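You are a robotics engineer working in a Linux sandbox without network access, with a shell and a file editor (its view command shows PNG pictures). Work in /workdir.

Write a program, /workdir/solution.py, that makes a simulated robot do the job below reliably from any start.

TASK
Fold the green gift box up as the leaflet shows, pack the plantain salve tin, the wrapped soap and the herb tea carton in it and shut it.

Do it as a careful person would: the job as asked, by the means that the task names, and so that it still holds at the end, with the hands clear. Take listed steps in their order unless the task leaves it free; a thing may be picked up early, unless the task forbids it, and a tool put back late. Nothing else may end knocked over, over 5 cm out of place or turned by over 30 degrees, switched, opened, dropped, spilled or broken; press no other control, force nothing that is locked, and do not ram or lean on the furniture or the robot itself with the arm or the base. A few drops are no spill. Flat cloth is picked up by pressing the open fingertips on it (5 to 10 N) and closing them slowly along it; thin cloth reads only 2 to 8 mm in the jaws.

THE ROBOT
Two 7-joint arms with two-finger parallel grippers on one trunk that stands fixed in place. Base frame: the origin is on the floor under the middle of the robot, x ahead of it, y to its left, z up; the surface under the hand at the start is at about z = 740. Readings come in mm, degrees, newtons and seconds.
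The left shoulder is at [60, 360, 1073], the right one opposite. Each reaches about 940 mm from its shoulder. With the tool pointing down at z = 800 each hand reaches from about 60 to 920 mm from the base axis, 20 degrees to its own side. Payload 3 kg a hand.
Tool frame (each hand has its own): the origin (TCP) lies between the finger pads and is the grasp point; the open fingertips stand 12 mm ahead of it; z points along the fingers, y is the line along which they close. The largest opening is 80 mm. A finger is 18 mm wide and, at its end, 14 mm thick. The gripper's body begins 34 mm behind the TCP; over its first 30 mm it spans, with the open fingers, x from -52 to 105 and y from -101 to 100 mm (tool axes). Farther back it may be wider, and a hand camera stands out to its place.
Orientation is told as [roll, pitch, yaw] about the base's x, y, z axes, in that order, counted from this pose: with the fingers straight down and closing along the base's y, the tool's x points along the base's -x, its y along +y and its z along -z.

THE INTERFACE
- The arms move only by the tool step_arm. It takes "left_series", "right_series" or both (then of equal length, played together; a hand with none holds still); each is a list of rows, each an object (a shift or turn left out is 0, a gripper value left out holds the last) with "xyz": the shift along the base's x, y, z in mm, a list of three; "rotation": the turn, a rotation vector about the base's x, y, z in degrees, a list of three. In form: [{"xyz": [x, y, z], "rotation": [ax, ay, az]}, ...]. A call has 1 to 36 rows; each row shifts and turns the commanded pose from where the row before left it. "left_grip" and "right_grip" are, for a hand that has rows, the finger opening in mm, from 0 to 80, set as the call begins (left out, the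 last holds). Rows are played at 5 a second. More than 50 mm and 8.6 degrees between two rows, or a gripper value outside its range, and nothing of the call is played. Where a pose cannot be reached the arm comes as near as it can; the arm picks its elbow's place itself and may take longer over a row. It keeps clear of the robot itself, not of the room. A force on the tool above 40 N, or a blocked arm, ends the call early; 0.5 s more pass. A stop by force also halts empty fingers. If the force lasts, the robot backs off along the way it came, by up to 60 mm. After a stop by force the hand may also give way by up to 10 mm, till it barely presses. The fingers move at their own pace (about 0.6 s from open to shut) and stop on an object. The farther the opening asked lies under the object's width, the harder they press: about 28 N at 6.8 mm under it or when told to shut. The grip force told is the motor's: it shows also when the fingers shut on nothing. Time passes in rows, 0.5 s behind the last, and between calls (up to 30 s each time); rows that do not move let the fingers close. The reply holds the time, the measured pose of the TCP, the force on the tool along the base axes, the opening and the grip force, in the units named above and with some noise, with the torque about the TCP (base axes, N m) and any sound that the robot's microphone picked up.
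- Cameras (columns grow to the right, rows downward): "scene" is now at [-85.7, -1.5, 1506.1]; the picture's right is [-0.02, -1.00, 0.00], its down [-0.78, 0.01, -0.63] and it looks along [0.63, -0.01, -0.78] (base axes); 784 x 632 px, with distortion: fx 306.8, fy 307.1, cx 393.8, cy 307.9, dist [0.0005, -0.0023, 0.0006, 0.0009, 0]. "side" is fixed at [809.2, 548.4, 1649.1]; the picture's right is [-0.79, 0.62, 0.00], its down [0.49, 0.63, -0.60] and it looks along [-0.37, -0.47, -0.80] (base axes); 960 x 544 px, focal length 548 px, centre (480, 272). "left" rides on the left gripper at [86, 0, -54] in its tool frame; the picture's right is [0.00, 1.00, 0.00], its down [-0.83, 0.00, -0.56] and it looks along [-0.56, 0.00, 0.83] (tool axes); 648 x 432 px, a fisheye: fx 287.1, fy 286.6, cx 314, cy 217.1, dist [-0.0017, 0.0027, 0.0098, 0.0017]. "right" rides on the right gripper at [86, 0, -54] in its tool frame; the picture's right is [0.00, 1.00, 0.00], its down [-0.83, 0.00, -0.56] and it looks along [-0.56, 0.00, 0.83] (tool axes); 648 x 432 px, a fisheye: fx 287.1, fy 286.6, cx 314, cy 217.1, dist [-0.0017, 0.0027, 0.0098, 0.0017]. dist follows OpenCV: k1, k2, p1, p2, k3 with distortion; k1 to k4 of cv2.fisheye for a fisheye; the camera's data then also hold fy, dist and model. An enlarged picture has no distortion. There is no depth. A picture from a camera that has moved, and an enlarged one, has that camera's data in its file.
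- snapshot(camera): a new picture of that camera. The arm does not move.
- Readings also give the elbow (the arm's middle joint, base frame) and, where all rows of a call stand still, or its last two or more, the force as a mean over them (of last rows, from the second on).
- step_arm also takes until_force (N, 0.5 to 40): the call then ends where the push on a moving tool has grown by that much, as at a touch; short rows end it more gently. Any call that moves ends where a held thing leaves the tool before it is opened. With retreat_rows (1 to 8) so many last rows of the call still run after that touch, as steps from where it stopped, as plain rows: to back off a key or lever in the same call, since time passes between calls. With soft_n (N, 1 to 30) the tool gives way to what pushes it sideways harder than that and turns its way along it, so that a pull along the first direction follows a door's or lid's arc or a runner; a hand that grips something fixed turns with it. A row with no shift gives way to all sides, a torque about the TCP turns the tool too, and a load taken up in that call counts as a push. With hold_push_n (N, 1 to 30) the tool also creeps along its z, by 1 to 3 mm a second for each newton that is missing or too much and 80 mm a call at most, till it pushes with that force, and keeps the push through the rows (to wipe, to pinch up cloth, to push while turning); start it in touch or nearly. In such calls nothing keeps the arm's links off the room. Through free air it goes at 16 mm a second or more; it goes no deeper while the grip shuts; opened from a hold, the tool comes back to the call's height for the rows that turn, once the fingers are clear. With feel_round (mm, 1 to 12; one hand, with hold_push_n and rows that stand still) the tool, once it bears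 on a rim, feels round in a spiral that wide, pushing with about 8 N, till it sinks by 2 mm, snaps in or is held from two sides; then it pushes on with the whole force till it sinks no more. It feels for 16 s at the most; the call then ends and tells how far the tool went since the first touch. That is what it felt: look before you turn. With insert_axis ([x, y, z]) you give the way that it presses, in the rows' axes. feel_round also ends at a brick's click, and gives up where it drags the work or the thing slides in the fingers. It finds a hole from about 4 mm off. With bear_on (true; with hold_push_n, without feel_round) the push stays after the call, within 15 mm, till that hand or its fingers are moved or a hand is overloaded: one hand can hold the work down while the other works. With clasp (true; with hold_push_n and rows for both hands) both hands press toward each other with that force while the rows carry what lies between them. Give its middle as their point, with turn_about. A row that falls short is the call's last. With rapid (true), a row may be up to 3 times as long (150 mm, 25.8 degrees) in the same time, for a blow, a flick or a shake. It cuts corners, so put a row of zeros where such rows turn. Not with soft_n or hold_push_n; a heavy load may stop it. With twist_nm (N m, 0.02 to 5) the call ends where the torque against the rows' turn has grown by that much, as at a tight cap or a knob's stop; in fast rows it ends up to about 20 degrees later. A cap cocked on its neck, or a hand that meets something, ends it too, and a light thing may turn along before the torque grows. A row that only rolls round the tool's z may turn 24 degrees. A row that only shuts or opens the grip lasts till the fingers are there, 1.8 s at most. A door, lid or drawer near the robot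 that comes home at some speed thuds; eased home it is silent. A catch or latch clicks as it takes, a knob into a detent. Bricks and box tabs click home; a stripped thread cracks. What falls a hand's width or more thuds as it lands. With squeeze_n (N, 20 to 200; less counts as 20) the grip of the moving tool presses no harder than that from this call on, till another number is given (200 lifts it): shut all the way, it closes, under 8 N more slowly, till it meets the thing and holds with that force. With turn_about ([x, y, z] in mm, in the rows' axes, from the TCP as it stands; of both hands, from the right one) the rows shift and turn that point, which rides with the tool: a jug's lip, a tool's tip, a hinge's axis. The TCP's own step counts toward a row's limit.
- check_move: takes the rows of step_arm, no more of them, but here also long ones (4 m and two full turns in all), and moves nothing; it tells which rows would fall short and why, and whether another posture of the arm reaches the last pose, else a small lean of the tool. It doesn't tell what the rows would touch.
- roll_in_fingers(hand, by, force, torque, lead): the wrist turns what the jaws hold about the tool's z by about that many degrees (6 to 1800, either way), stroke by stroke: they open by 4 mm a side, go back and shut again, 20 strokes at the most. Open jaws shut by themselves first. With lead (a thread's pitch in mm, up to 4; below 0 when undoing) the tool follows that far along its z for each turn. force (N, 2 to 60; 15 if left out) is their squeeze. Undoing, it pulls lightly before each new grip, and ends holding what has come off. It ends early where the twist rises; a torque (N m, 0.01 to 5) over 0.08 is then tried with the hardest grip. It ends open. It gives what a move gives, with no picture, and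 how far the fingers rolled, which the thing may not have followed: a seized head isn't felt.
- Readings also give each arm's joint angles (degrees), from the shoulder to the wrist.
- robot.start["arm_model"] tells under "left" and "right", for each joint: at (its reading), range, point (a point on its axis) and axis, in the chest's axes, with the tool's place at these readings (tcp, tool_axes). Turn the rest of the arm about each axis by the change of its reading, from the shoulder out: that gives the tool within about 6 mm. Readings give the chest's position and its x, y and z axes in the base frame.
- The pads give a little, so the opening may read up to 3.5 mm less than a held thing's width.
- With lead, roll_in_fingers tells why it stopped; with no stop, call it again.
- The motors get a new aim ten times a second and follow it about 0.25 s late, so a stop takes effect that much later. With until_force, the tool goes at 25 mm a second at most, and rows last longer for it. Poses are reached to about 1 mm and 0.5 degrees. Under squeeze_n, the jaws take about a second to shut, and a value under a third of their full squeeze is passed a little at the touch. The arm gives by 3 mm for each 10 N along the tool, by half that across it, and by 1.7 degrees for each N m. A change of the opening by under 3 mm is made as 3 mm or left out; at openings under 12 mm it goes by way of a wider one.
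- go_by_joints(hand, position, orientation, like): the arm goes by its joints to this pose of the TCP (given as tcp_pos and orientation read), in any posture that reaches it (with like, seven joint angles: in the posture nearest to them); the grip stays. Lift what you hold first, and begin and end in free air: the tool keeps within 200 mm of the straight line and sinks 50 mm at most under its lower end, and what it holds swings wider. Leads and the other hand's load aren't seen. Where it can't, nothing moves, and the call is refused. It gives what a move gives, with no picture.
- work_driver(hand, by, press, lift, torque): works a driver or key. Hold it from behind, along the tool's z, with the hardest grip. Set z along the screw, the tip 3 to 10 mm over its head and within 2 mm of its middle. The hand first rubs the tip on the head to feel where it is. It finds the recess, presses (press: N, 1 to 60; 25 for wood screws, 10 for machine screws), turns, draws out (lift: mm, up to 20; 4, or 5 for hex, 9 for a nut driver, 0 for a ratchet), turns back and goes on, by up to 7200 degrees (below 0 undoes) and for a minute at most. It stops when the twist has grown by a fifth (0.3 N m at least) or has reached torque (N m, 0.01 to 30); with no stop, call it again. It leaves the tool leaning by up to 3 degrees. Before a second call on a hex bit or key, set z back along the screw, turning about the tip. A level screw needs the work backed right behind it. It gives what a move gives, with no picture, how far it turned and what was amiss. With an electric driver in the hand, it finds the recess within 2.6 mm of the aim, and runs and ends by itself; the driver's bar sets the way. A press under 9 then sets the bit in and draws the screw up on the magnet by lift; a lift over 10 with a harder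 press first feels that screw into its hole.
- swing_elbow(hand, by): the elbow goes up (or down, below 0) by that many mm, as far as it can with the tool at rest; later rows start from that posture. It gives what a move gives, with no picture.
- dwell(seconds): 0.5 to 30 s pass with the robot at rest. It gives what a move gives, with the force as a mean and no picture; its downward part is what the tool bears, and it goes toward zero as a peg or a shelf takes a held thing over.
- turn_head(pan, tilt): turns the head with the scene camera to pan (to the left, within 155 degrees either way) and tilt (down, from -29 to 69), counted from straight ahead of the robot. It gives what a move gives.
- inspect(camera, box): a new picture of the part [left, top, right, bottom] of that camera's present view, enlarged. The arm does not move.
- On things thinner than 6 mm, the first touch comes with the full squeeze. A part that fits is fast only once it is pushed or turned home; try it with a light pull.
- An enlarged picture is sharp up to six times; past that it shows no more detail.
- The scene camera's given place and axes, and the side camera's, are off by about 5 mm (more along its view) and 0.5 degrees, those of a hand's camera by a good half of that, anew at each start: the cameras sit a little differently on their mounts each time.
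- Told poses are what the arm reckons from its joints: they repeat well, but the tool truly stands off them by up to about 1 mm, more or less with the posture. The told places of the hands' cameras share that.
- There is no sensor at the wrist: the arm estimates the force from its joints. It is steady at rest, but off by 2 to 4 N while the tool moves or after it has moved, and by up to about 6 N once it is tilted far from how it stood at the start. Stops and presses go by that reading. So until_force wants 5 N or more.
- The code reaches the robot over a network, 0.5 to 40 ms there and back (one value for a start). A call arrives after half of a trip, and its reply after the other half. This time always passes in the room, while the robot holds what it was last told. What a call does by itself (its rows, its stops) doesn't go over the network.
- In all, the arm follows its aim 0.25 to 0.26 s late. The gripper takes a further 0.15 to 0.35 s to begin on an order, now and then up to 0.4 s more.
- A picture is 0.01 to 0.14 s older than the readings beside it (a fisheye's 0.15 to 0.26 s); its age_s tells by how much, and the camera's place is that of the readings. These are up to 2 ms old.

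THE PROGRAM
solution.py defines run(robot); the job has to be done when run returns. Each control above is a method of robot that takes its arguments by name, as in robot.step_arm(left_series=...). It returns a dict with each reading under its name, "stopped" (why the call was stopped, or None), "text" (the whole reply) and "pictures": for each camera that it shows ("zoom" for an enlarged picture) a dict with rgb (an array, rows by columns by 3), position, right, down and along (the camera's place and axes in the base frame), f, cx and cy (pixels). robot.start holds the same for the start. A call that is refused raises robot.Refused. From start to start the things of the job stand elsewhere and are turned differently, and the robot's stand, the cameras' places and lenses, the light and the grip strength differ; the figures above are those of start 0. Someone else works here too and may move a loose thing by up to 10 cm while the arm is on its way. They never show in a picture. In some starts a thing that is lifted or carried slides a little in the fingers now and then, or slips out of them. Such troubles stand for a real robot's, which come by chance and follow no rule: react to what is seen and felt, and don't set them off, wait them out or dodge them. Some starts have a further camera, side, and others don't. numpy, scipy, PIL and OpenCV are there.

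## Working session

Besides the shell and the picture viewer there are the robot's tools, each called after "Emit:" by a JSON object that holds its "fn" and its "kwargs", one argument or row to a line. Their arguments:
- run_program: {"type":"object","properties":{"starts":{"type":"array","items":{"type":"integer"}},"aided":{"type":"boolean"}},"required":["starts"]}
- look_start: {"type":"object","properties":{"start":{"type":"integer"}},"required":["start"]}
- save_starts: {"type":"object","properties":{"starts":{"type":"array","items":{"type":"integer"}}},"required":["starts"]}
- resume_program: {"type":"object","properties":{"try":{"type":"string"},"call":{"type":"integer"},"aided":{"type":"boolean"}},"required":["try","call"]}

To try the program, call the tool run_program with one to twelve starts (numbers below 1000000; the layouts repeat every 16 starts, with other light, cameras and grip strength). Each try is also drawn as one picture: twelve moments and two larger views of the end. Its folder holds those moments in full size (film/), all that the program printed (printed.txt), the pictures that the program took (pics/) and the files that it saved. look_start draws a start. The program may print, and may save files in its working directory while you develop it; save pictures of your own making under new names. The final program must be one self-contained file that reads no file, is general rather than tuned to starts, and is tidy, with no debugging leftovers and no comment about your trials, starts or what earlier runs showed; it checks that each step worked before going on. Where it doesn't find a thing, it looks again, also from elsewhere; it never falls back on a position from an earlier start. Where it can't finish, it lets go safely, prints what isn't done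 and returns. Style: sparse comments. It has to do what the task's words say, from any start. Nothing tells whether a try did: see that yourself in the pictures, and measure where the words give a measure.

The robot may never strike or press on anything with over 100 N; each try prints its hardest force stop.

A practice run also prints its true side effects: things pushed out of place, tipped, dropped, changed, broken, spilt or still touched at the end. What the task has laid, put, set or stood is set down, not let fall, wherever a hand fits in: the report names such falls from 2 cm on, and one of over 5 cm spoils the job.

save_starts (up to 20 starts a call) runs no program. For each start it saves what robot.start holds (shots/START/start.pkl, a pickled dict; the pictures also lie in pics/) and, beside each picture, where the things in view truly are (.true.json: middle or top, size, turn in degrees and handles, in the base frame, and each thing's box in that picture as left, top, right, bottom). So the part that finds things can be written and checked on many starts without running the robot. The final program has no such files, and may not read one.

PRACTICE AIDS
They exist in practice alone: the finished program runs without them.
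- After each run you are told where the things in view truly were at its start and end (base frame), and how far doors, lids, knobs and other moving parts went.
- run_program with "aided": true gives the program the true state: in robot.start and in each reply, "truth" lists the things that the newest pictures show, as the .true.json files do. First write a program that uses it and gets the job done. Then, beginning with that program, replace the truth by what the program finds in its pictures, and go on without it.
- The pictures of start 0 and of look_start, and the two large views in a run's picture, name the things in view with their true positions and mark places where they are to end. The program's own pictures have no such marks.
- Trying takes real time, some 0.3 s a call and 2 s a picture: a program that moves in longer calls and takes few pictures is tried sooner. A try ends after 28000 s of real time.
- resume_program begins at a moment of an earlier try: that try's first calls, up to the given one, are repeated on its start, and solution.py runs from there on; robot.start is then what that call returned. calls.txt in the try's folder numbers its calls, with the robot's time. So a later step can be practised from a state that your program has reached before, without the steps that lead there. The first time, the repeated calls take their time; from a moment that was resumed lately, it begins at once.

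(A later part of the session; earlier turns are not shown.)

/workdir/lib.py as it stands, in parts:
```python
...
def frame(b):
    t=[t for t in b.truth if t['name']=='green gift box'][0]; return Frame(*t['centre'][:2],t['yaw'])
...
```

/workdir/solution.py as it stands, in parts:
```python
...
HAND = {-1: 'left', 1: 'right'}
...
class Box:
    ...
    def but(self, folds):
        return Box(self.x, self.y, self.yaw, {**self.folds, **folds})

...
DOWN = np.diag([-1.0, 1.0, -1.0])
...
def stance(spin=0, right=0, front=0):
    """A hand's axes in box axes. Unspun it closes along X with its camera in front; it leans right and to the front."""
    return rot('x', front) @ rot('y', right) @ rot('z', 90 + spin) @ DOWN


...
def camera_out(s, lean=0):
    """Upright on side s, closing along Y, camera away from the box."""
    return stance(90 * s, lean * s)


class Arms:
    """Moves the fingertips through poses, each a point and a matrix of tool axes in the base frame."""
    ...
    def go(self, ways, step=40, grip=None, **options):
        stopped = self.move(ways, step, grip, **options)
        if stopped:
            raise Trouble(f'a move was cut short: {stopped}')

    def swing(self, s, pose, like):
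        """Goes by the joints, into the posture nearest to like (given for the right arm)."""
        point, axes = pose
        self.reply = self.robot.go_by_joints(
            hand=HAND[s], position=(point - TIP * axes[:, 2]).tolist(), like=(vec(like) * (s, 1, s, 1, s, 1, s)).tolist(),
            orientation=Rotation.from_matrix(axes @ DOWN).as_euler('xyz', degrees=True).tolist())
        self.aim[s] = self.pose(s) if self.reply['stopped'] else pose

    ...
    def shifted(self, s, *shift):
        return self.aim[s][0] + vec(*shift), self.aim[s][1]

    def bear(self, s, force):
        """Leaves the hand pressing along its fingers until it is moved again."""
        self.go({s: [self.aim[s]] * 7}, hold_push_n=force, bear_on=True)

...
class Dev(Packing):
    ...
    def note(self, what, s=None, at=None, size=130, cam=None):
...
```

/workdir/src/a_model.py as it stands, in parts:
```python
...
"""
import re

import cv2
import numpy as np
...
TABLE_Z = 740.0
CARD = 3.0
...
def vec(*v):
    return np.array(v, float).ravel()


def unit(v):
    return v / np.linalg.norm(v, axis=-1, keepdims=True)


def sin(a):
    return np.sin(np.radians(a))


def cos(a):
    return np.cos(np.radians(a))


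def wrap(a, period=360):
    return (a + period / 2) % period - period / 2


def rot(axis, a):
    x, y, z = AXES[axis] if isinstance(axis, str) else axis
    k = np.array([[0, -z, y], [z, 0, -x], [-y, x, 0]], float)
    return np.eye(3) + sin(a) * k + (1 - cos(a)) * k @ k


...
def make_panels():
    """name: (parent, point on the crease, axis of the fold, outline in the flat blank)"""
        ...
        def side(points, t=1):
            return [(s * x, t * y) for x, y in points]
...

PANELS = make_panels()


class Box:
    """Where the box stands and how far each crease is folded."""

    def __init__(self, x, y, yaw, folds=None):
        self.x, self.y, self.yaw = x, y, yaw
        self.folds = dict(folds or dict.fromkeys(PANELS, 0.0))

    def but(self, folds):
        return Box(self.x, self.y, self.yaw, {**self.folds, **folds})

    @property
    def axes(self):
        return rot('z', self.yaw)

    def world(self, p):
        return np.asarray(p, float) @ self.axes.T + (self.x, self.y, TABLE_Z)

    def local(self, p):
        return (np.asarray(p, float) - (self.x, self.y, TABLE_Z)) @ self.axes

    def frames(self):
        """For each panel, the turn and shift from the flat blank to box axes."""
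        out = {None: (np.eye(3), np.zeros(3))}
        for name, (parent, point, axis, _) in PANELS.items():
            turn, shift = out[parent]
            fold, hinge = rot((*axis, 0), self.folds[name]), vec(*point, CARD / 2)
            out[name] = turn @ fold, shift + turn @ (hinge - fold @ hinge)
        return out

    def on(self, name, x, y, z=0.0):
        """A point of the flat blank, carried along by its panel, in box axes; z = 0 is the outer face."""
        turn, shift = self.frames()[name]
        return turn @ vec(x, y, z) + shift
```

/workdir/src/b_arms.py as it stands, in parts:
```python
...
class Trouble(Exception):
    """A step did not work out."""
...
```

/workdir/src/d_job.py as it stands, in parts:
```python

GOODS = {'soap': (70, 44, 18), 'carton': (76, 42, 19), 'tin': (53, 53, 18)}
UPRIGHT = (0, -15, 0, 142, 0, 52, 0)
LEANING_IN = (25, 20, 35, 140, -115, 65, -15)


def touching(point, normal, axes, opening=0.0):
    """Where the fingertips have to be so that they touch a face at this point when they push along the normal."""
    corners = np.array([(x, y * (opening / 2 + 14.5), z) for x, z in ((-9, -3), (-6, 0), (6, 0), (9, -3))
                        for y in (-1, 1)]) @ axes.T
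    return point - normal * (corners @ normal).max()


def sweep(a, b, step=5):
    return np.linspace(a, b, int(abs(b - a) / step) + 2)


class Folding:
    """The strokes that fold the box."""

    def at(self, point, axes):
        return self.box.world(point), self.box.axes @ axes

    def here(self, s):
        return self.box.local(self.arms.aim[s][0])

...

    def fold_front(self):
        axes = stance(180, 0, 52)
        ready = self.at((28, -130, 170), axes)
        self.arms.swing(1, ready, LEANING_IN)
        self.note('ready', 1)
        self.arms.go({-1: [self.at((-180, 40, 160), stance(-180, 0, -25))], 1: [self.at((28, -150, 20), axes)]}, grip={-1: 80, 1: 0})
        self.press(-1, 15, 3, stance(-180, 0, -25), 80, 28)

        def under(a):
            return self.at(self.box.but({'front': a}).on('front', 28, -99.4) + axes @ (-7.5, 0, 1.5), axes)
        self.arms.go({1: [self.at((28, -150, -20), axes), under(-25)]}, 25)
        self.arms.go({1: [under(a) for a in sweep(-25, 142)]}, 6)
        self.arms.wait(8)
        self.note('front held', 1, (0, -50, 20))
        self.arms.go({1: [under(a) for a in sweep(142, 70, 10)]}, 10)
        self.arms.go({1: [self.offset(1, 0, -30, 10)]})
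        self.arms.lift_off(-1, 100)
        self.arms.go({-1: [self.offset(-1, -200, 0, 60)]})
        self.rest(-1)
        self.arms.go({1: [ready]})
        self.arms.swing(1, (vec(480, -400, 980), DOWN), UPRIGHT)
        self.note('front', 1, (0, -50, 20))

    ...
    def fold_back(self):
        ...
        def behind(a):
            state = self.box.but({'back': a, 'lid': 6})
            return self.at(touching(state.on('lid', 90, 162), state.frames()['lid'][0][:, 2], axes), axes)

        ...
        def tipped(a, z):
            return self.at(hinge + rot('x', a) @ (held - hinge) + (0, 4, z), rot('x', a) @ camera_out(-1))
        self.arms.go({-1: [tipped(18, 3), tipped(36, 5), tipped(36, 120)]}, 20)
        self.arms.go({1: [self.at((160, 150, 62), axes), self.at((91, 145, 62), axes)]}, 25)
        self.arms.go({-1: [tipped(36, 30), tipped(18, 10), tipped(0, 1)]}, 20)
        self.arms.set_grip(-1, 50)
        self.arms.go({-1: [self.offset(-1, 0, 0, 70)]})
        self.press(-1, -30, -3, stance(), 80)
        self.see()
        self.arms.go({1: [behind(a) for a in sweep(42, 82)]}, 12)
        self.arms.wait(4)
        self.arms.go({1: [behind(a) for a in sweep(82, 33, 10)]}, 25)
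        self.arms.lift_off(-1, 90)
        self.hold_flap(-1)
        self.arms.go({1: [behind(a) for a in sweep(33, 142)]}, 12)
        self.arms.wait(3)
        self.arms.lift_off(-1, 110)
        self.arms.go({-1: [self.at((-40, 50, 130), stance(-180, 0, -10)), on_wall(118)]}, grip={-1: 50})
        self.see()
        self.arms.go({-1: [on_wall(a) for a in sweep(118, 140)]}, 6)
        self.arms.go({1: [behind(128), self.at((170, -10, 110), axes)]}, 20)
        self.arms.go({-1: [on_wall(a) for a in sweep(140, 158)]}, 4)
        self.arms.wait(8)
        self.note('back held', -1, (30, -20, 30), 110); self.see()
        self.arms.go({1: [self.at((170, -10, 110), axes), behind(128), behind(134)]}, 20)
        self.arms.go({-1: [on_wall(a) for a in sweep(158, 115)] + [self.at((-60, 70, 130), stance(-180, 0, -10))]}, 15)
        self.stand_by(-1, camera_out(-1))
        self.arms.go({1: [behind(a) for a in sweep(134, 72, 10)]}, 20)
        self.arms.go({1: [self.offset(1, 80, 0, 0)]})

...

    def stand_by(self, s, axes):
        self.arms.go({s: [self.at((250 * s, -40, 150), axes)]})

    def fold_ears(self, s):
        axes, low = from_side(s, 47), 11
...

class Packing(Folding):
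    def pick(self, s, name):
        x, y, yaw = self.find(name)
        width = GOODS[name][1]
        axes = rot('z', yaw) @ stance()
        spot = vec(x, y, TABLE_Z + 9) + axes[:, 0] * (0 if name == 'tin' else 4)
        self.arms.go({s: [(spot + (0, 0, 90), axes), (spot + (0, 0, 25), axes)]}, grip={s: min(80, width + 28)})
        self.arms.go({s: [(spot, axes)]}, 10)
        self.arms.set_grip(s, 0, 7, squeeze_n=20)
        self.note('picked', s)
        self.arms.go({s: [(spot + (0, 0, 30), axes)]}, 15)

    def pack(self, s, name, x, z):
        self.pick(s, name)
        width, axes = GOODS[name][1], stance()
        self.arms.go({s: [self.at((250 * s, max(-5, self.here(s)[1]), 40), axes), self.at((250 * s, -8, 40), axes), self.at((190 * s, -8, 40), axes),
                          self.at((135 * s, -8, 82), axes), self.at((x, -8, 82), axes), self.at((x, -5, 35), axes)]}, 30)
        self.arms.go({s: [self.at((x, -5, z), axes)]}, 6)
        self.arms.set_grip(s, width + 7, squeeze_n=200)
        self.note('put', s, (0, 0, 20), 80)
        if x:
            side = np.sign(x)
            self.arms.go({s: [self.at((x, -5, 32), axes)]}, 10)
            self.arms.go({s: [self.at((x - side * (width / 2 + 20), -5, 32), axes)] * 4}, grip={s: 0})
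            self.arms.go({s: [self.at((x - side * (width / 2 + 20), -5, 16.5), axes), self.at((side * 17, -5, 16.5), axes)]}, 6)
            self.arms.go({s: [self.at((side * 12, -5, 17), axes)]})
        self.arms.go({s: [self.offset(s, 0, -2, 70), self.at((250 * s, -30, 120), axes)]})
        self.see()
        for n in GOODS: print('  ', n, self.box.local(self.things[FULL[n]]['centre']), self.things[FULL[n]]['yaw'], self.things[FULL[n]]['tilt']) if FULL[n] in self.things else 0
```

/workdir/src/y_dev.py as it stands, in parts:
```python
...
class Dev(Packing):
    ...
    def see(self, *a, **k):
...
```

View /workdir/v/a.png

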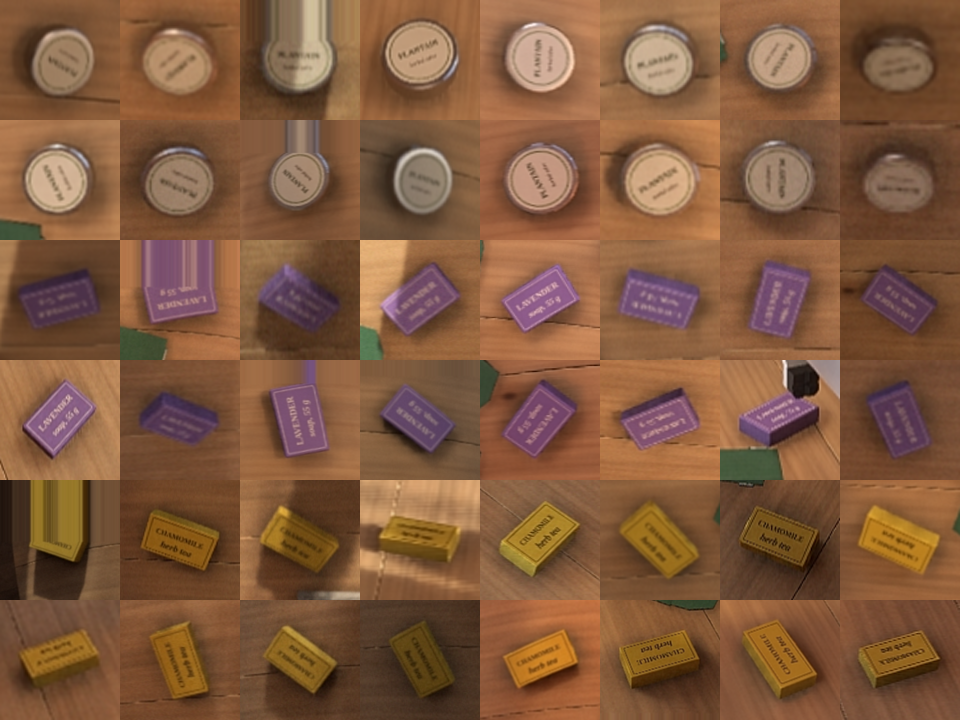

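```bash
cd /workdir && cat > vlib.py <<'E'
import cv2,numpy as np,json,pickle
def truth(i):
    T={}
    for cam in ('left','right','scene','side'):
        try: d=json.load(open(f'/workdir/shots/{i}/pics/000_{cam}.true.json'))
        except: continue
        T.update({x['name']:x for x in (d if isinstance(d,list) else d.get('things',d))})
    return T
def pinhole(p):
    p=dict(p)
    if 'dist' in p:
        K=np.array([[p['f'],0,p['cx']],[0,p['fy'],p['cy']],[0,0,1]]); N=K.copy(); N[1,1]=p['f']
        p['rgb']=cv2.fisheye.undistortImage(p['rgb'],K,np.array(p['dist']),Knew=N) if p['model']=='fisheye' else cv2.undistort(p['rgb'],K,np.array(p['dist']),None,N)
    return p
def pics(i): return {k:pinhole(p) for k,p in pickle.load(open(f'/workdir/shots/{i}/start.pkl','rb'))['pictures'].items()}
def load(f):
    p=json.load(open(f[:-4]+'.json')); p={k:np.array(v) if isinstance(v,list) else v for k,v in p.items()}; p['rgb']=cv2.imread(f)[:,:,::-1].copy(); return p
E
python3 - <<'E'
from vlib import *
S={}
for i in range(16):
    T=truth(i)
    for c,p in pics(i).items():
        L=np.log(cv2.GaussianBlur(p['rgb'].astype('f4'),(0,0),.8)+4); C=np.dstack([L[...,0]-L[...,1],L[...,2]-L[...,1]])
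        def at(P):
            d=P-p['position']; z=d@p['along']; u=p['cx']+p['f']*(d@p['right'])/z; v=p['cy']+p['f']*(d@p['down'])/z
            ok=(z>0)&(u>0)&(v>0)&(u<C.shape[1]-1)&(v<C.shape[0]*(.7 if c in('left','right') else 1)-1)
            return C[v[ok].round().astype(int),u[ok].round().astype(int)]
        G=np.stack(np.meshgrid(np.arange(520,800,8),np.arange(-300,500,8),[740]),-1).reshape(-1,3); w=at(G)
        if len(w)<100: continue
        w=w[(w[:,0]>.12)&(w[:,1]<-.1)]
        if len(w)<50: continue
        wood=np.median(w,0); S.setdefault('wood abs',[]).append(wood); S.setdefault('wood',[]).extend(w-wood)
        for n in ('green gift box','plantain salve tin','wrapped soap','herb tea carton'):
            k=at(np.array(T[n]['centre'])+np.stack(np.meshgrid(np.arange(-12,13,3),np.arange(-12,13,3),[9]),-1).reshape(-1,3))
            if len(k)==81: S.setdefault(n,[]).append(np.median(k,0)-wood); S.setdefault(n+' abs',[]).append(np.median(k,0))
for n,v in S.items(): print(n,len(v),np.percentile(v,[1,10,50,90,99],axis=0).T.round(2).tolist())
E
```

```text
wood abs 64 [[0.28, 0.33, 0.39, 0.43, 0.48], [-0.5, -0.49, -0.42, -0.38, -0.37]]
wood 116162 [[-0.22, -0.06, 0.0, 0.03, 0.08], [-0.42, -0.04, 0.0, 0.04, 0.24]]
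green gift box 57 [[-0.75, -0.73, -0.68, -0.63, -0.59], [0.01, 0.03, 0.06, 0.09, 0.12]]
green gift box abs 57 [[-0.38, -0.36, -0.29, -0.23, -0.13], [-0.45, -0.42, -0.37, -0.32, -0.3]]
plantain salve tin 45 [[-0.28, -0.22, -0.19, -0.17, -0.08], [0.08, 0.19, 0.22, 0.24, 0.28]]
plantain salve tin abs 45 [[0.08, 0.13, 0.19, 0.24, 0.31], [-0.36, -0.28, -0.2, -0.16, -0.13]]
wrapped soap 47 [[-0.26, -0.06, -0.03, 0.0, 0.03], [0.35, 0.56, 0.67, 0.7, 0.73]]
wrapped soap abs 47 [[0.08, 0.29, 0.36, 0.4, 0.45], [-0.04, 0.14, 0.23, 0.28, 0.31]]
herb tea carton 46 [[-0.18, -0.08, -0.03, 0.02, 0.05], [-0.89, -0.81, -0.71, -0.57, -0.45]]
herb tea carton abs 46 [[0.2, 0.28, 0.36, 0.43, 0.45], [-1.38, -1.27, -1.13, -0.97, -0.84]]
```

```bash
cd /workdir && cat > src/c_sight.py <<'E'


GOODS = {'soap': (70, 44, 18), 'carton': (76, 42, 19), 'tin': (53, 53, 18)}
TINTS = {'soap': vec(-0.03, 0.67), 'carton': vec(-0.03, -0.7), 'tin': vec(-0.19, 0.22)}  # log R/G, log B/G, less the wood's
GREEN = 0.07


class View:
    """An undistorted picture and its camera."""

    def __init__(self, picture, error):
        self.f, self.centre = picture['f'], vec(picture['cx'], picture['cy']) - 0.5
        self.told = vec(picture['position']), np.array([picture[axis] for axis in ('right', 'down', 'along')], float)
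        self.correct(error)
        logs = np.log(cv2.GaussianBlur(np.float32(picture['rgb']), (0, 0), 0.7) + 4)
        self.light, self.tint = logs.mean(axis=2), logs[..., ::2] - logs[..., 1:2]
        self.green = -self.tint.max(axis=2) - GREEN

    def correct(self, error):
        """error: the camera's shift and turn on its mount."""
        eye, axes = self.told
        self.eye, self.axes = eye + error[:3] @ axes, Rotation.from_rotvec(error[3:], degrees=True).as_matrix() @ axes

    def project(self, points):
        rays = (points - self.eye) @ self.axes.T
        return self.centre + self.f * rays[..., :2] / np.maximum(rays[..., 2:], 1)

    def pixel_size(self, points):
        return (points - self.eye) @ self.axes[2] / self.f


def sample(image, pixels):
    return cv2.remap(image, np.float32(np.clip(pixels, -9, 9999)), None, cv2.INTER_LINEAR, borderValue=(np.nan,) * 4)


def grid(xs, ys, z):
    return np.stack(np.broadcast_arrays(xs[None], ys[:, None], z), axis=-1).astype(float)


def fill(image, polygon, value=1):
    cv2.fillPoly(image, [np.int32(np.round(np.asarray(polygon) * 16))], value, shift=4)
    return image


class Outline:
    """Points along the edges of all panels, and which of them a camera can see."""

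    def __init__(self):
        self.map = np.full((1200, 1200), -1, np.int16)
        rows = []
        for k, (*_, corners) in enumerate(PANELS.values()):
            corners = np.array(corners, float)
            fill(self.map, 2 * corners + 600, k)
            turning = np.sign(cv2.contourArea(np.float32(corners), True))
            for a, b in zip(corners, np.roll(corners, -1, axis=0)):
                n = int(np.linalg.norm(b - a) / 4)
                rows += [(k, *(a + (b - a) * (i + 0.5) / n), *unit(b - a) * turning) for i in range(n)]
        rows = np.array(rows)
        self.panel, self.flat = rows[:, 0].astype(int), rows[:, 1:3]
        self.along = np.c_[rows[:, 3:], np.zeros(len(rows))]
        self.outward = np.cross(self.along, (0, 0, 1))
        self.cut = self.panel_at(self.flat + 1.2 * self.outward[:, :2]) < 0

    def panel_at(self, flat):
        column, row = np.int32(np.clip(2 * flat + 600.5, 0, 1199)).T
        return self.map[row, column].T

    def hits(self, turns, shifts, eye, points):
        """How far in front of each point its line of sight meets each panel; NaN where it misses."""
        start, ends = (eye - shifts)[:, None] @ turns, (points - shifts[:, None]) @ turns
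        part = (CARD / 2 - start[..., 2]) / (ends - start + 1e-9)[..., 2]
        inside = self.panel_at((start + part[..., None] * (ends - start))[..., :2]) == np.arange(len(turns))[:, None]
        return np.where(inside, (1 - part) * np.linalg.norm(points - eye, axis=1), np.nan)

    def seen(self, box, view):
        """Where a green face should end in the picture: panels, points of the flat blank, and the way out in pixels."""
        turns, shifts = box.placed()
        flat = np.c_[self.flat, box.faces(view.eye)[self.panel]]
        points = box.carry(self.panel, flat)
        along, outward = (np.einsum('nij,nj->ni', turns[self.panel], v) for v in (self.along, self.outward))
        sight = unit(points - view.eye)
        aside = unit(np.cross(sight, along))
        breadth = (aside * outward).sum(axis=1)
        aside *= np.sign(breadth)[:, None]
        hidden = (self.hits(turns, shifts, view.eye, points - aside) > 3).any(axis=0)
        beside = self.hits(turns, shifts, view.eye, points + 3.5 * aside)
        cut_shows = self.cut & ((outward * sight).sum(axis=1) < -0.4) & ~(beside > 3).any(axis=0)
        shown = ~hidden & (abs(breadth) > 0.08) & (np.isnan(beside).all(axis=0) | cut_shows)
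        pixels = view.project(points)
        normals = unit(view.project(points + along) - pixels) @ ((0, 1), (-1, 0))
        normals *= np.sign((normals * (view.project(points + aside) - pixels)).sum(axis=1))[:, None]
        shown &= (pixels > 3).all(axis=1) & (pixels < vec(view.green.shape[::-1]) - 4).all(axis=1)
        return self.panel[shown], flat[shown], normals[shown]


OUTLINE = Outline()


class Edges:
    """Pairs the edges that a box should show with the nearest ones in a picture."""

    def __init__(self, box, view, reach):
        panel, flat, normals = OUTLINE.seen(box, view)
        if len(panel) < 20:
            raise Trouble('the box is out of sight')
        points = box.carry(panel, flat)
        size, pixels = view.pixel_size(points), view.project(points)
        steps = np.arange(-reach - 1, reach + 0.1, 0.5)
        green = sample(view.green, pixels[:, None] + (steps / size[:, None])[..., None] * normals[:, None])
        before, after = green[:, 2:-1], green[:, 3:]
        ends = (green[:, :-3] > 0) & (before > 0) & (after <= 0)
        offsets = np.where(ends, steps[2:-1] + 0.5 * before / np.where(ends, before - after, 1), np.inf)
        offset = offsets[np.arange(len(panel)), abs(offsets).argmin(axis=1)]
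        found = np.isfinite(offset)
        self.view, self.share = view, found.mean()
        self.panel, self.flat, self.normals, self.size = panel[found], flat[found], normals[found], size[found]
        self.pixels = pixels[found] + (offset[found] / self.size + 0.5)[:, None] * self.normals

    def gaps(self, box):
        return ((self.view.project(box.carry(self.panel, self.flat)) - self.pixels) * self.normals).sum(axis=1) * self.size


def silhouette(box, view, shrink):
    image = np.zeros((view.green.shape[0] // shrink, view.green.shape[1] // shrink), np.uint8)
    for (*_, corners), turn, shift, z in zip(PANELS.values(), *box.placed(), box.faces(view.eye)):
        fill(image, (view.project(np.array(corners) @ turn.T[:2] + z * turn[:, 2] + shift) + 0.5) / shrink - 0.5)
    return image


def green_mask(view, shrink):
    rows, columns = (n // shrink for n in view.green.shape)
    return np.float32((view.green[:rows * shrink, :columns * shrink] > 0).reshape(rows, shrink, columns, shrink).mean(axis=(1, 3)))


def fit_silhouette(view, guesses, loose):
    """From each guess, moves the box and its loose folds one at a time until it covers the green best."""
    worth = 0.4 - green_mask(view, 3)

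    def descend(guess):
        start = values = guess.values(loose)

        def cost(v):
            return (worth * silhouette(guess.with_values(v, loose), view, 3)).sum() + abs(v - start)[3:].sum()
        best = cost(values)
        for step in (8, 8, 4, 4, 2, 2, 1):
            for axis in np.eye(len(values)):
                for change in (step * axis, -step * axis):
                    while (trial := cost(values + change)) < best:
                        best, values = trial, values + change
        return best, guess.with_values(values, loose)
    return min(map(descend, guesses), key=lambda result: result[0])[1]


def fit_edges(view, box, loose, reaches=(12, 8, 5, 3)):
    start = box.values(loose)
    for reach in reaches:
        edges = Edges(box, view, reach)
        fit = least_squares(lambda v: np.r_[edges.gaps(box.with_values(v, loose)), 0.1 * (v - start)], box.values(loose),
                            loss='soft_l1', f_scale=reach / 6, max_nfev=12)
        box = box.with_values(fit.x, loose)
    return box


def search_box(view, box):
    """Finds a box of this shape anywhere in the picture."""
    worth, found = green_mask(view, 4) - 0.5, []
    rows, columns = worth.shape
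    padded = np.pad(worth, ((rows // 2,) * 2, (columns // 2,) * 2), constant_values=-0.5)
    for yaw in range(0, 360, 6):
        trial = Box(box.x, box.y, yaw, box.folds)
        for _ in range(2):
            _, score, _, corner = cv2.minMaxLoc(cv2.matchTemplate(padded, np.float32(silhouette(trial, view, 4)), cv2.TM_CCORR))
            middle = trial.world(MIDDLE)
            pixel = view.project(middle) + 4 * (vec(corner) - (columns // 2, rows // 2))
            ray = vec((pixel - view.centre) / view.f, 1) @ view.axes
            dx, dy, _ = view.eye + ray * (TABLE_Z - view.eye[2]) / ray[2] - middle
            trial = Box(trial.x + dx, trial.y + dy, yaw, box.folds)
        found.append((score, trial))
    return max(found, key=lambda result: result[0])[1]


def fit_cameras(shots, blank):
    """Finds how each camera sits on its mount from (camera, view) pairs that all show the flat blank."""
    cameras = sorted({camera for camera, _ in shots})
    spread = np.concatenate([vec(5, 5, 8, 0.5, 0.5, 0.5) * (1 if camera == 'scene' else 0.55) for camera in cameras])
    edges = [Edges(fit_edges(view, fit_silhouette(view, [blank], []), []), view, 5) for _, view in shots]

    def misfit(v):
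        errors = dict(zip(cameras, v[3:].reshape(-1, 6)))
        for camera, view in shots:
            view.correct(errors[camera])
        gaps = np.concatenate([e.gaps(Box(*v[:3])) for e in edges])
        return np.r_[gaps / (1 + gaps ** 2) ** 0.25, 3 * v[3:] / spread]
    values = np.r_[blank.values([]), 0 * spread]
    for _ in range(2):
        values = least_squares(misfit, values, max_nfev=15).x
        misfit(values)
        edges = [Edges(Box(*values[:3]), view, 2.5) for _, view in shots]
    if min(e.share for e in edges) < 0.6:
        raise Trouble('the cameras disagree about the blank')
    return Box(*values[:3]), dict(zip(cameras, values[3:].reshape(-1, 6)))


def darkening(views, frame, lengths, depths):
    """For lines along the frame's X, how much darker it is in front of them than behind."""
    drops = []
    for view in views:
        pixels = view.project(frame.world(grid(lengths, depths, 0)))
        light = np.where(sample(view.green, pixels) > 0, np.nan, sample(view.light, pixels))
        kernel = np.float32(np.r_[-np.ones(6), 0, np.ones(6)] / 6)[:, None]
        drops.append(np.tanh(cv2.filter2D(light, -1, kernel)))
    drops = np.hstack(drops)
    return np.nansum(drops, axis=1) / (np.isfinite(drops).sum(axis=1) + 20)


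def find_front_edge(views):
    """A frame on the table's front edge, straight ahead of the robot, with Y into the table."""
    depths = np.arange(200, 640, 1.5)
    scores = {yaw: darkening(views, Box(0, 0, yaw), np.arange(-350, 300, 5.0), depths) for yaw in np.arange(-108, -72, 0.5)}
    yaw = max(scores, key=lambda yaw: scores[yaw].max())
    if scores[yaw].max() < 0.15:
        raise Trouble("the table's edge is not to be seen")
    return Box(depths[scores[yaw].argmax()] / -sin(yaw), 0, yaw)


def find_right_end(view, edge):
    depths = np.arange(-750, -200, 3.0)
    scores = darkening([view], Box(edge.x, edge.y, edge.yaw + 90), np.arange(20, 280, 4.0), depths)
    return -depths[scores.argmax()] if scores.max() > 0.12 else 750


def find_good(view, name, frame, xs, ys, base=0):
    """The best match on this grid of the frame: its score (1 at best), its place and the yaw of its short side."""
    length, width, height = GOODS[name]
    wood = view.tint[(view.tint[..., 0] > 0.12) & (view.tint[..., 1] < -0.1)]
    tint = view.tint - (np.median(wood, axis=0) if len(wood) > 500 else vec(0.39, -0.42))
    like = {n: np.float32(np.clip(tint @ t / (t @ t), 0, 1)) for n, t in TINTS.items()}
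    other = (view.green > 0) | {'tin': tint @ (1, 1) > 0.35, 'soap': tint @ (1, 1) < 0.2, 'carton': False}[name]
    like = np.where(other, np.float32(0), like[name])
    if name == 'tin':
        shape, z, lean = np.array([(25.5 * cos(a), 25.5 * sin(a), 0) for a in range(0, 360, 12)]), base + height, 0
    else:
        shape, z, lean = np.array([(a * width / 2, b * length / 2, 0) for a in (-1, 1) for b in (-1, 1)]), base + height / 2, height / 2

    def match(xs, ys, yaws):
        step, spots = xs[1] - xs[0], grid(xs, ys, z)
        image = np.nan_to_num(sample(like, view.project(frame.world(spots))), nan=0.5)
        sight = spots.mean(axis=(0, 1)) - frame.local(view.eye)
        half, results = int(70 / step), []
        for yaw in yaws[:1] if name == 'tin' else yaws:
            corners = np.vstack([shape @ rot('z', yaw).T + t * lean * sight / sight[2] for t in (-1, 1)])[:, :2]
            inside = fill(np.zeros((2 * half + 1,) * 2, np.uint8), cv2.convexHull(np.float32(corners))[:, 0] / step + half)
            around = (cv2.distanceTransform(1 - inside, cv2.DIST_L2, 5) < 9 / step) & (inside == 0)
            _, score, _, (i, j) = cv2.minMaxLoc(cv2.filter2D(image, -1, inside / inside.sum() - around / around.sum()))
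            results.append((score, xs[i], ys[j], yaw))
        return max(results)
    _, x, y, yaw = match(xs, ys, np.arange(0, 180, 15))
    near = np.arange(-70, 70, 0.7)
    score, x, y, yaw = match(x + near, y + near, np.arange(yaw - 30, yaw + 30, 1.5))
    return score, frame.world((x, y, base)), frame.yaw + yaw
E
python3 - <<'E'
s=open('/workdir/src/a_model.py').read()
s=s.replace('''    @property
    def axes(self):''','''    def values(self, names):
        return vec(self.x, self.y, self.yaw, *(self.folds[name] for name in names))

    def with_values(self, values, names):
        return Box(*values[:3], {**self.folds, **dict(zip(names, values[3:]))})

    @property
    def axes(self):''')
s=s.replace('''    def frames(self):
''','''    @cached_property
    def frames(self):
''').replace("self.frames()[name]","self.frames[name]")
s+='''
    def normal(self, name):
        """Points from a panel's outer face to its inner one."""
        return self.frames[name][0][:, 2]

    def placed(self):
        """The turns and shifts of all panels from the flat blank to the base frame."""
        turns, shifts = zip(*(self.frames[name] for name in PANELS))
        return self.axes @ np.array(turns), self.world(shifts)

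    def carry(self, panels, flat):
        turns, shifts = self.placed()
        return np.einsum('nij,nj->ni', turns[panels], flat) + shifts[panels]

    def faces(self, eye):
        """For each panel, the z of the face that is turned to the eye."""
        turns, shifts = self.placed()
        return CARD * (((eye - shifts) * turns[:, :, 2]).sum(axis=1) > 0)
'''
s=s.replace("import re\n","import re\nfrom functools import cached_property\n")
s=s.replace("return np.array(v, float).ravel()","return np.hstack(v).astype(float)")
s=s.replace("PANELS = make_panels()\n","PANELS = make_panels()\nMIDDLE = vec(0, 40, 0)  # of the flat blank\n")
open('/workdir/src/a_model.py','w').write(s)
import re
s=open('/workdir/src/d_job.py').read()
s=re.sub(r"\.frames\(\)\[([^\]]+)\]\[0\]\[:, 2\]",r".normal(\1)",s)
s=s.replace("GOODS = {'soap': (70, 44, 18), 'carton': (76, 42, 19), 'tin': (53, 53, 18)}\n","")
open('/workdir/src/d_job.py','w').write(s)
E
cat >> vlib.py <<'E'
for _f in ('a_model','b_arms','c_sight'): exec(compile(open(f'/workdir/src/{_f}.py').read(),f'/workdir/src/{_f}.py','exec'))
np.set_printoptions(precision=1,suppress=True,linewidth=200)
FULL={'soap':'wrapped soap','tin':'plantain salve tin','carton':'herb tea carton'}
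E
cat > t1.py <<'E'
from vlib import *
import time
for i in range(16):
    T=truth(i); P=pics(i); p=P['scene']
    p=dict(p,rgb=cv2.resize(p['rgb'][150:466,200:592],None,fx=2,fy=2,interpolation=cv2.INTER_CUBIC),f=p['f']*2,cx=(p['cx']-200)*2,cy=(p['cy']-150)*2)
    v=View(p,np.zeros(6)); t=time.time()
    b=search_box(v,Box(600,0,0)); t1=time.time(); b=fit_edges(v,fit_silhouette(v,[b],[]),[]); t2=time.time()
    g=T['green gift box']; e=find_front_edge([v]); r=find_right_end(v,e)
    o=f"{i} {vec(b.x,b.y)-g['centre'][:2]} {wrap(b.yaw-g['yaw']):.1f} sh{Edges(b,v,2.5).share:.2f} t{t1-t:.1f} {t2-t1:.1f} edge {e.x:.0f} {e.yaw} end {r}"
    for n in GOODS:
        s,q,yaw=find_good(v,n,e,np.arange(-620,r,3.),np.arange(0,520,3.)); o+=f" | {n} {s:.2f} {q[:2]-T[FULL[n]]['centre'][:2]} {wrap(yaw+90-T[FULL[n]]['yaw'],180):.0f}"
    print(o)
E
python3 --version; python3 t1.py
```

```text
Python 3.13.15
0 [ 9.4 -7.1] 0.5 sh0.66 t0.2 0.1 edge 274 -89.0 end 450.0 | soap 0.81 [ 8.8 -4.4] 1 | carton 0.55 [ 21.5 -12.2] 4 | tin 0.63 [-1.  -6.7] 84
1 [-1.  -3.3] 0.1 sh0.40 t0.2 0.1 edge 276 -93.5 end 510.0 | soap 0.86 [-3.1 -1.6] -0 | carton 0.54 [ 2.9 -8.1] -10 | tin 0.70 [-2.6 -2.7] 16
2 [-11.3 -10. ] 0.3 sh0.38 t0.2 0.1 edge 262 -87.5 end 348.0 | soap 0.85 [-18.2 -15.6] 1 | carton 0.64 [-13.4  -7.9] 3 | tin 0.72 [-14.1 -14.3] 64
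3 [-21.7  -0.8] -0.3 sh0.38 t0.2 0.1 edge 298 -90.0 end 495.0 | soap 0.85 [-21.4  -2.1] -1 | carton 0.70 [-29.2   6.4] 0 | tin 0.65 [-31.8  -5. ] -59
4 [4.4 7.1] 1.2 sh0.55 t0.2 0.1 edge 275 -96.5 end 531.0 | soap 0.84 [5.4 9.3] 2 | carton 0.65 [11.8  2.5] 2 | tin 0.73 [-0.3  8.9] -38
5 [-8.3  0.5] 0.5 sh0.36 t0.2 0.1 edge 255 -85.5 end 750 | soap 0.85 [-22.2  -5.7] 0 | carton 0.68 [-13.8   2.9] 0 | tin 0.74 [-22.4  -6.6] 50
6 [-2.2 -2.3] -0.5 sh0.68 t0.2 0.1 edge 307 -89.5 end 492.0 | soap 0.86 [ 2.5 -2.8] -0 | carton 0.73 [-4.9 -5.7] -1 | tin 0.80 [-2.  -1.7] 4
7 [-2.8 -8.5] 0.4 sh0.46 t0.2 0.1 edge 322 -94.5 end 450.0 | soap 0.85 [-2.9 -6.6] -0 | carton 0.61 [ -1.2 -11.3] 9 | tin 0.71 [-6.9 -7.6] 38
8 [  8.4 -10.3] 0.3 sh0.60 t0.2 0.1 edge 311 -91.5 end 477.0 | soap 0.79 [ 6.4 -8.4] 0 | carton 0.68 [ 14.5 -13.6] 3 | tin 0.72 [ 1.3 -8.2] -52
9 [-0.4  4.7] 0.1 sh0.42 t0.2 0.1 edge 321 -86.5 end 330.0 | soap 0.55 [-16.1 -14.2] 0 | carton 0.69 [1.5 4.1] 1 | tin 0.72 [-6.   0.2] 88
10 [  4.9 -11.2] -0.6 sh0.62 t0.2 0.1 edge 286 -88.5 end 399.0 | soap 0.83 [  5.  -12.8] 1 | carton 0.58 [  9.2 -11.9] -1 | tin 0.78 [  2.  -12.6] -70
11 [-2.8 -1.6] -0.7 sh0.40 t0.2 0.1 edge 262 -94.0 end 504.0 | soap 0.84 [ 1.6 -2.5] -1 | carton 0.70 [-1.6  4.3] -2 | tin 0.71 [-1.7 -5.6] 65
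12 [ 9.9 -5.9] -0.3 sh0.38 t0.2 0.1 edge 324 -86.0 end 411.0 | soap 0.85 [  7. -10.] 0 | carton 0.67 [ 8.  -6.4] -0 | tin 0.77 [ 3.7 -9.8] -50
13 [6.1 1.8] 0.3 sh0.77 t0.2 0.1 edge 278 -96.5 end 483.0 | soap 0.81 [11.2  4.1] 1 | carton 0.68 [ 8.5 -0.7] 2 | tin 0.73 [3.8 5.9] 20
14 [5.9 2.2] 0.5 sh0.38 t0.2 0.1 edge 263 -93.5 end 522.0 | soap 0.80 [-2.9  0.7] 2 | carton 0.70 [ 9.9 -2.7] 0 | tin 0.72 [-7.7 -1.1] -36
15 [0.7 7.9] 0.1 sh0.39 t0.2 0.1 edge 349 -92.5 end 480.0 | soap 0.75 [-0.3 10.3] 1 | carton 0.66 [-1.4 13.4] 2 | tin 0.54 [-6.6 11.6] 62
```

```bash
cd /workdir && for r in 030 031 032; do echo == $r; grep -h "see Box\|held" runs/${r}_start15/printed.txt | cut -c1-210; done; echo; grep -h "see Box\|click" runs/037_start15/printed.txt | cut -c1-250
```

```text
== 030
[49] front held: r p[ 26.8 -20.1  23.5] e[-1.2 -2.9  2. ] F[ 3.5 -8.   7.1] g0.0 front=154 feR=-54 feL=-54 box[0. 0. 1.] yaw0.0 tilt0
  see Box(567.6,-11.3,-89.5) front=90 feL=-27 feR=-27 res 0.7
  see Box(569.3,-10.2,-89.6) front=90 back=39 lid=6 feL=-26 feR~-27 wingR=8 res 0.9
[132] back held: r p[ 91.2 -21.6  43.4] e[1.2 0.  4. ] F[-1.9 -0.1 15.1] g0.0 wingR=36 beR=-22 feR=-43 beL=-22 box[ 0.7 -4.3  2. ] yaw-0.4 tilt0
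  see Box(564.8,-11.0,-90.2) front~73 back~146 lid~11 feL~-26 beL=-22 feR=-43 beR=-22 wingR=36 res 0.9
  see Box(564.0,-11.9,-90.6) front~72 back~87 lid~4 feL=-26 beL=-9 feR~-43 beR=-9 wingR=19 res 0.8
  see Box(564.0,-12.0,-90.3) front~74 back~87 lid~3 feL=-26 beL~-9 feR=-28 beR=-9 wingR=19 res 0.7
== 031
  see Box(564.3,-11.9,-90.3) front~82 back~82 lid~4 feL=-26 beL~-9 feR=89 beR=86 wingR=40 res 0.5
  see Box(558.9,-12.9,-91.5) front~84 back~83 feL=85 beL~-9 feR=89 beR=70 wingR=34 res 0.6
  see Box(557.9,-12.8,-91.5) front~89 back~71 lid~2 feL=85 beL~-9 feR=89 beR=86 wingR=53 outerR=50 res 0.8
  see Box(555.0,-15.5,-94.0) front~89 back~74 lid~2 feL=85 beL~-9 feR=89 beR=85 wingR=53 outerR=52 topR=33 innerR=67 res 0.5
== 032
[49] front held: r p[ 26.6 -22.5  27.6] e[-1.4 -2.8  2.9] F[ 4.8 -7.7  8.2] g0.0 front=145 feR=-25 feL=-25 box[0. 0. 1.] yaw0.0 tilt0
  see Box(568.3,-11.3,-89.4) front=86 feL=-11 feR=-11 res 0.7
  see Box(567.8,-9.1,-89.1) front=85 back=38 lid=6 feL=-10 feR~-11 wingR=8 res 0.6
  see Box(563.9,-9.7,-89.7) front=85 back=138 lid=9 feL~-10 beL=-6 feR=-11 beR=-6 wingR=5 res 0.8
[145] back held: l p[-30.6  17.7  26.1] e[-0.6  2.9  6.4] F[-0.6 -0.4 14.3] g50.0 back=150 lid=2 beL=-34 front=85 wingR=1 feL=-10 beR=-34 box[ 0.3 -1.9  1. ] yaw-0.3 tilt0
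  see Box(561.7,-9.8,-89.6) front=85 back=150 lid=2 feL=-10 beL=-34 feR~-11 beR=-34 res 0.7
  see Box(555.2,-10.8,-93.3) front~85 back~90 feL=-10 beL=-18 feR=-10 beR=-18 res 0.6
  see Box(556.4,-9.7,-93.0) front~79 back~87 lid~2 feL=-10 beL=-18 feR=80 beR=80 res 0.7
  see Box(557.0,-10.4,-93.7) front~81 back~84 feL=81 beL=78 feR=79 beR=80 res 0.5
  see Box(556.3,-10.4,-93.6) front~86 back~81 feL=81 beL=78 feR=83 beR=80 outerR=49 res 0.9
  see Box(555.9,-9.7,-93.8) front~87 back~84 feL=81 beL=78 feR=83 beR=81 outerR=52 topR=52 innerR=50 res 0.7

  see Box(556.8,-10.9,-93.5) front~90 back~88 feL=81 feR=89 beR=89 outerR=90 topR=90 innerR=89 res 0.7
  see Box(554.8,-10.2,-93.1) front~90 back~89 lid~-2 feL=86 outerL=49 feR=89 beR=89 outerR=90 topR=90 innerR=89 res 0.7
[475] pressed: l p[-88.3  -8.2  14.6] e[0. 0. 0.] F[-0.4 -0.9  2.7] g9.2 innerL=98 topL=82 box[1.6 2.3 2. ] yaw0.1 tilt0 heard: click, click stops so far: 1, the hardest at 40 N stopped in row 4 (left hand): the force on the tool passed its limit at 
  see Box(557.9,-11.5,-93.1) front~91 back~89 feL=90 outerL=90 topL=90 innerL=90 feR=90 beR=89 outerR=90 topR=90 innerR=89 res 0.6
```

```bash
cd /workdir && python3 - <<'E'
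s=open('src/d_job.py').read()
a=s.index("class Folding:"); b=s.index("    def fold_front(self)"); c=s.index("class Packing")
head=s[:a]; fold=s[b:c]
base='''class Bench:
    """What is known of the table and the box, and the moves and looks that every step needs."""

    def __init__(self, robot):
        self.robot, self.arms = robot, Arms(robot)
        self.errors = dict.fromkeys(('scene', 'left', 'right'), np.zeros(6))
        self.head = self.box = self.edge = self.right_end = self.middle = None

    def at(self, point, axes):
        return self.box.world(point), self.box.axes @ axes

    def here(self, s):
        return self.box.local(self.arms.aim[s][0])

    def offset(self, s, *shift):
        return self.arms.shifted(s, self.box.axes @ vec(*shift))

    def press(self, s, x, y, axes, opening, force=22):
        rest = touching(vec(x, y, CARD), vec(0, 0, -1), axes, opening)
        self.arms.go({s: [self.at(rest + (0, 0, 80), axes), self.at(rest + (0, 0, 10), axes)]}, grip={s: opening})
        self.arms.go({s: [self.at(rest - (0, 0, 1), axes)]}, 4)
        self.arms.bear(s, force)

    def stand_by(self, s, axes, other=None):
        """Brings a hand to its side of the box, and the other one too if its axes are given."""
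        poses = {s: axes} if other is None else {s: axes, -s: other}
        self.arms.go({t: [self.at((250 * t, -40, 150), poses[t])] for t in poses})

    def rest(self, *sides):
        """Takes the hands out of the head camera's way."""
        homes = {s: (vec(480, -400 * s, 980), DOWN) for s in sides or HAND}
        self.arms.go({s: [self.arms.shifted(s, 0, 0, max(0, 880 - self.arms.aim[s][0][2])), home] for s, home in homes.items()}, 45)
        for s, home in homes.items():
            self.arms.swing(s, home, UPRIGHT)

    def zoom(self, camera, box):
        return View(self.robot.inspect(camera=camera, box=[int(v) for v in box])['pictures']['zoom'], self.errors[camera])

    def turn_head(self, pan):
        self.robot.turn_head(pan=pan, tilt=50)
        self.head = View(self.robot.snapshot(camera='scene')['pictures']['scene'], self.errors['scene'])

    def from_head(self, frame, xs, ys, zs=(0,)):
        pixels = self.head.project(frame.world([(x, y, z) for x in xs for y in ys for z in zs]))
        pixels = np.clip(pixels, 0, self.head.green.shape[::-1])
        return self.zoom('scene', (*pixels.min(axis=0), *pixels.max(axis=0)))

    def from_hand(self, s):
        return self.zoom(HAND[s], (110, 10, 520, 310))

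    def search(self, box):
        for pan in (0, 30, -30):
            self.turn_head(pan)
            ahead = Box(600 * cos(pan), 600 * sin(pan), pan - 90, box.folds)
            view = self.from_head(ahead, (-480, 480), (-330, 400))
            box = fit_silhouette(view, [search_box(view, ahead)], [])
            if green_mask(view, 3)[silhouette(box, view, 3) > 0].mean() > 0.6:
                return box
        raise Trouble('the green box is not to be seen')

    def look(self, loose=(), *guesses):
        """Measures where the box stands and how far the loose creases are folded; guesses are folds that it may have."""
        for _ in range(2):
            flat = not any(self.box.folds[name] > 45 for name in ('back',))
            view = self.from_head(self.box, (-240, 240), (-130, 290 if flat else 110), (0, 60 if flat else 215))
            box = fit_edges(view, fit_silhouette(view, [self.box.but(folds) for folds in (*guesses, {})], loose), loose)
            self.seen(view, box, loose, guesses)
            if Edges(box, view, 2.5).share > 0.6:
                self.box = box
                return
            self.box = self.search(self.box.but(guesses[0] if guesses else {}))
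        raise Trouble('the box is in a shape that cannot be made out')

    def survey(self):
        """Finds the blank and the table's edges, and on the blank how the cameras sit."""
        self.rest()
        self.box = self.search(Box(0, 0, 0))
        shots = [('scene', self.from_head(self.box, (-240, 240), (-130, 290)))]
        x, y, _ = self.box.world(MIDDLE)
        above = Box(min(x, 620), np.clip(y, -100, 100), -90)
        for depth, spin in ((-50, 0), (0, 90)):
            self.arms.go({s: [(above.world((135 * s, depth, 210)), above.axes @ stance(spin * s))] * 3 for s in HAND},
                         grip=dict.fromkeys(HAND, 80))
            shots += [(HAND[s], self.from_hand(s)) for s in HAND]
        self.box, self.errors = fit_cameras(shots, self.box)
        self.edge = find_front_edge([view for _, view in shots[-2:]])
        self.right_end = find_right_end(self.from_head(self.edge, (150, 750), (0, 350)), self.edge)
        self.middle = np.clip(self.right_end - 385, -80, 0)
        self.note(f'edge {self.edge.x:.1f} {self.edge.yaw} end {self.right_end} {self.errors}')


'''
fold='''class Folding(Bench):
    """The strokes that fold the box."""

    def slide_blank(self):
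        """Two pairs of fingertips turn the blank, or draw it on until its front wall juts out over the table's edge."""
        turn = wrap(self.edge.yaw - self.box.yaw)
        half = turn / np.ceil(abs(turn) / 70 + 1e-6) / 2
        start, goal = self.edge.local(self.box.world(MIDDLE)), vec(self.middle, JUT, 0) + MIDDLE

        def through(*stops):
            return {s: [(self.edge.world(centre + rot('z', a) @ (105 * s, 0, z)), self.edge.axes @ rot('z', a) @ camera_out(s))
                        for centre, a, z in stops] for s in HAND}
        self.arms.go(through((start, -half, 70), (start, -half, 12)), grip=dict.fromkeys(HAND, 0))
        self.arms.go(through((start, -half, -0.5)), 4)
        self.arms.go(through((goal, -half, -0.5), *((goal, a, -0.5) for a in sweep(-half, half))), 10)
        self.note('slid', 1)
        self.arms.go(through((goal, half, 10), (goal, half, 60)))

'''+fold
fold=fold.replace('''    def stand_by(self, s, axes):
        self.arms.go({s: [self.at((250 * s, -40, 150), axes)]})

''','').replace("        self.see()\n","").replace("; self.see()","")
fold=fold.replace("state.normal('back'), upright), upright)","state.normal('back'), upright) - (0, 4, 0), upright)")
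open('src/d_bench.py','w').write(head.replace("LEANING_IN = (25, 20, 35, 140, -115, 65, -15)\n","LEANING_IN = (25, 20, 35, 140, -115, 65, -15)\nJUT = 72  # from the table's edge to the middle of the box's floor while it is folded\n")+base.rstrip()+'\n')
open('src/e_fold.py','w').write('\n\n'+fold.rstrip()+'\n')
import os; os.rename('src/d_job.py','keep/d_job_old.py')
s=open('src/c_sight.py').read()
s=s.replace("self.light, self.tint = logs.mean(axis=2), logs[..., ::2] - logs[..., 1:2]","self.light, self.tint = np.logaddexp(logs[..., 0], 3), logs[..., ::2] - logs[..., 1:2]")
open('src/c_sight.py','w').write(s)
E
grep -n "stand_by\|self.rest" src/e_fold.py; git -C /workdir status 2>/dev/null | head -1; grep -n "START" -A32 runs/044_start15/solution.py | tail -34
```

```text
39:        self.rest(-1)
108:        self.stand_by(-1, camera_out(-1))
657:    j = Dev(robot, START); j.cam = 'scene'
658-    try:
659-        main(j, j.arms)
660-    except Trouble as e:
661-        import traceback
662-        print(e, [f'{f.name}:{f.lineno}' for f in traceback.extract_tb(e.__traceback__)][2:])
663-        for s in HAND: j.note('fail', s)
664-
665:START=tray(557.9,-11.0,-93.1)
666-def main(j,A):
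667-    for s in (1,-1):
668-        j.stand_by(-s,camera_out(-s)); j.stand_by(s,from_side(s,80))
669-        if s>0:
670-            j.grip_front(-s,10); held=j.here(-s); j.box=Box(585,0,-90,j.box.folds)
671-            A.go({-s:[j.at(held,camera_out(-s)),j.at(held-(0,0,5),camera_out(-s))]},5)
672-        else: j.hold_front(-s,10)
673-        j.fold_wing(s)
674-        if s>0: j.fold_tuck()
675-        else: j.free_front(-s)
676-        j.rest(); j.see()
677-    j.crease_lid(); j.rest(1); j.see()
678-    j.shut_lid()
679-    j.rest(); A.wait(10); j.see()
```

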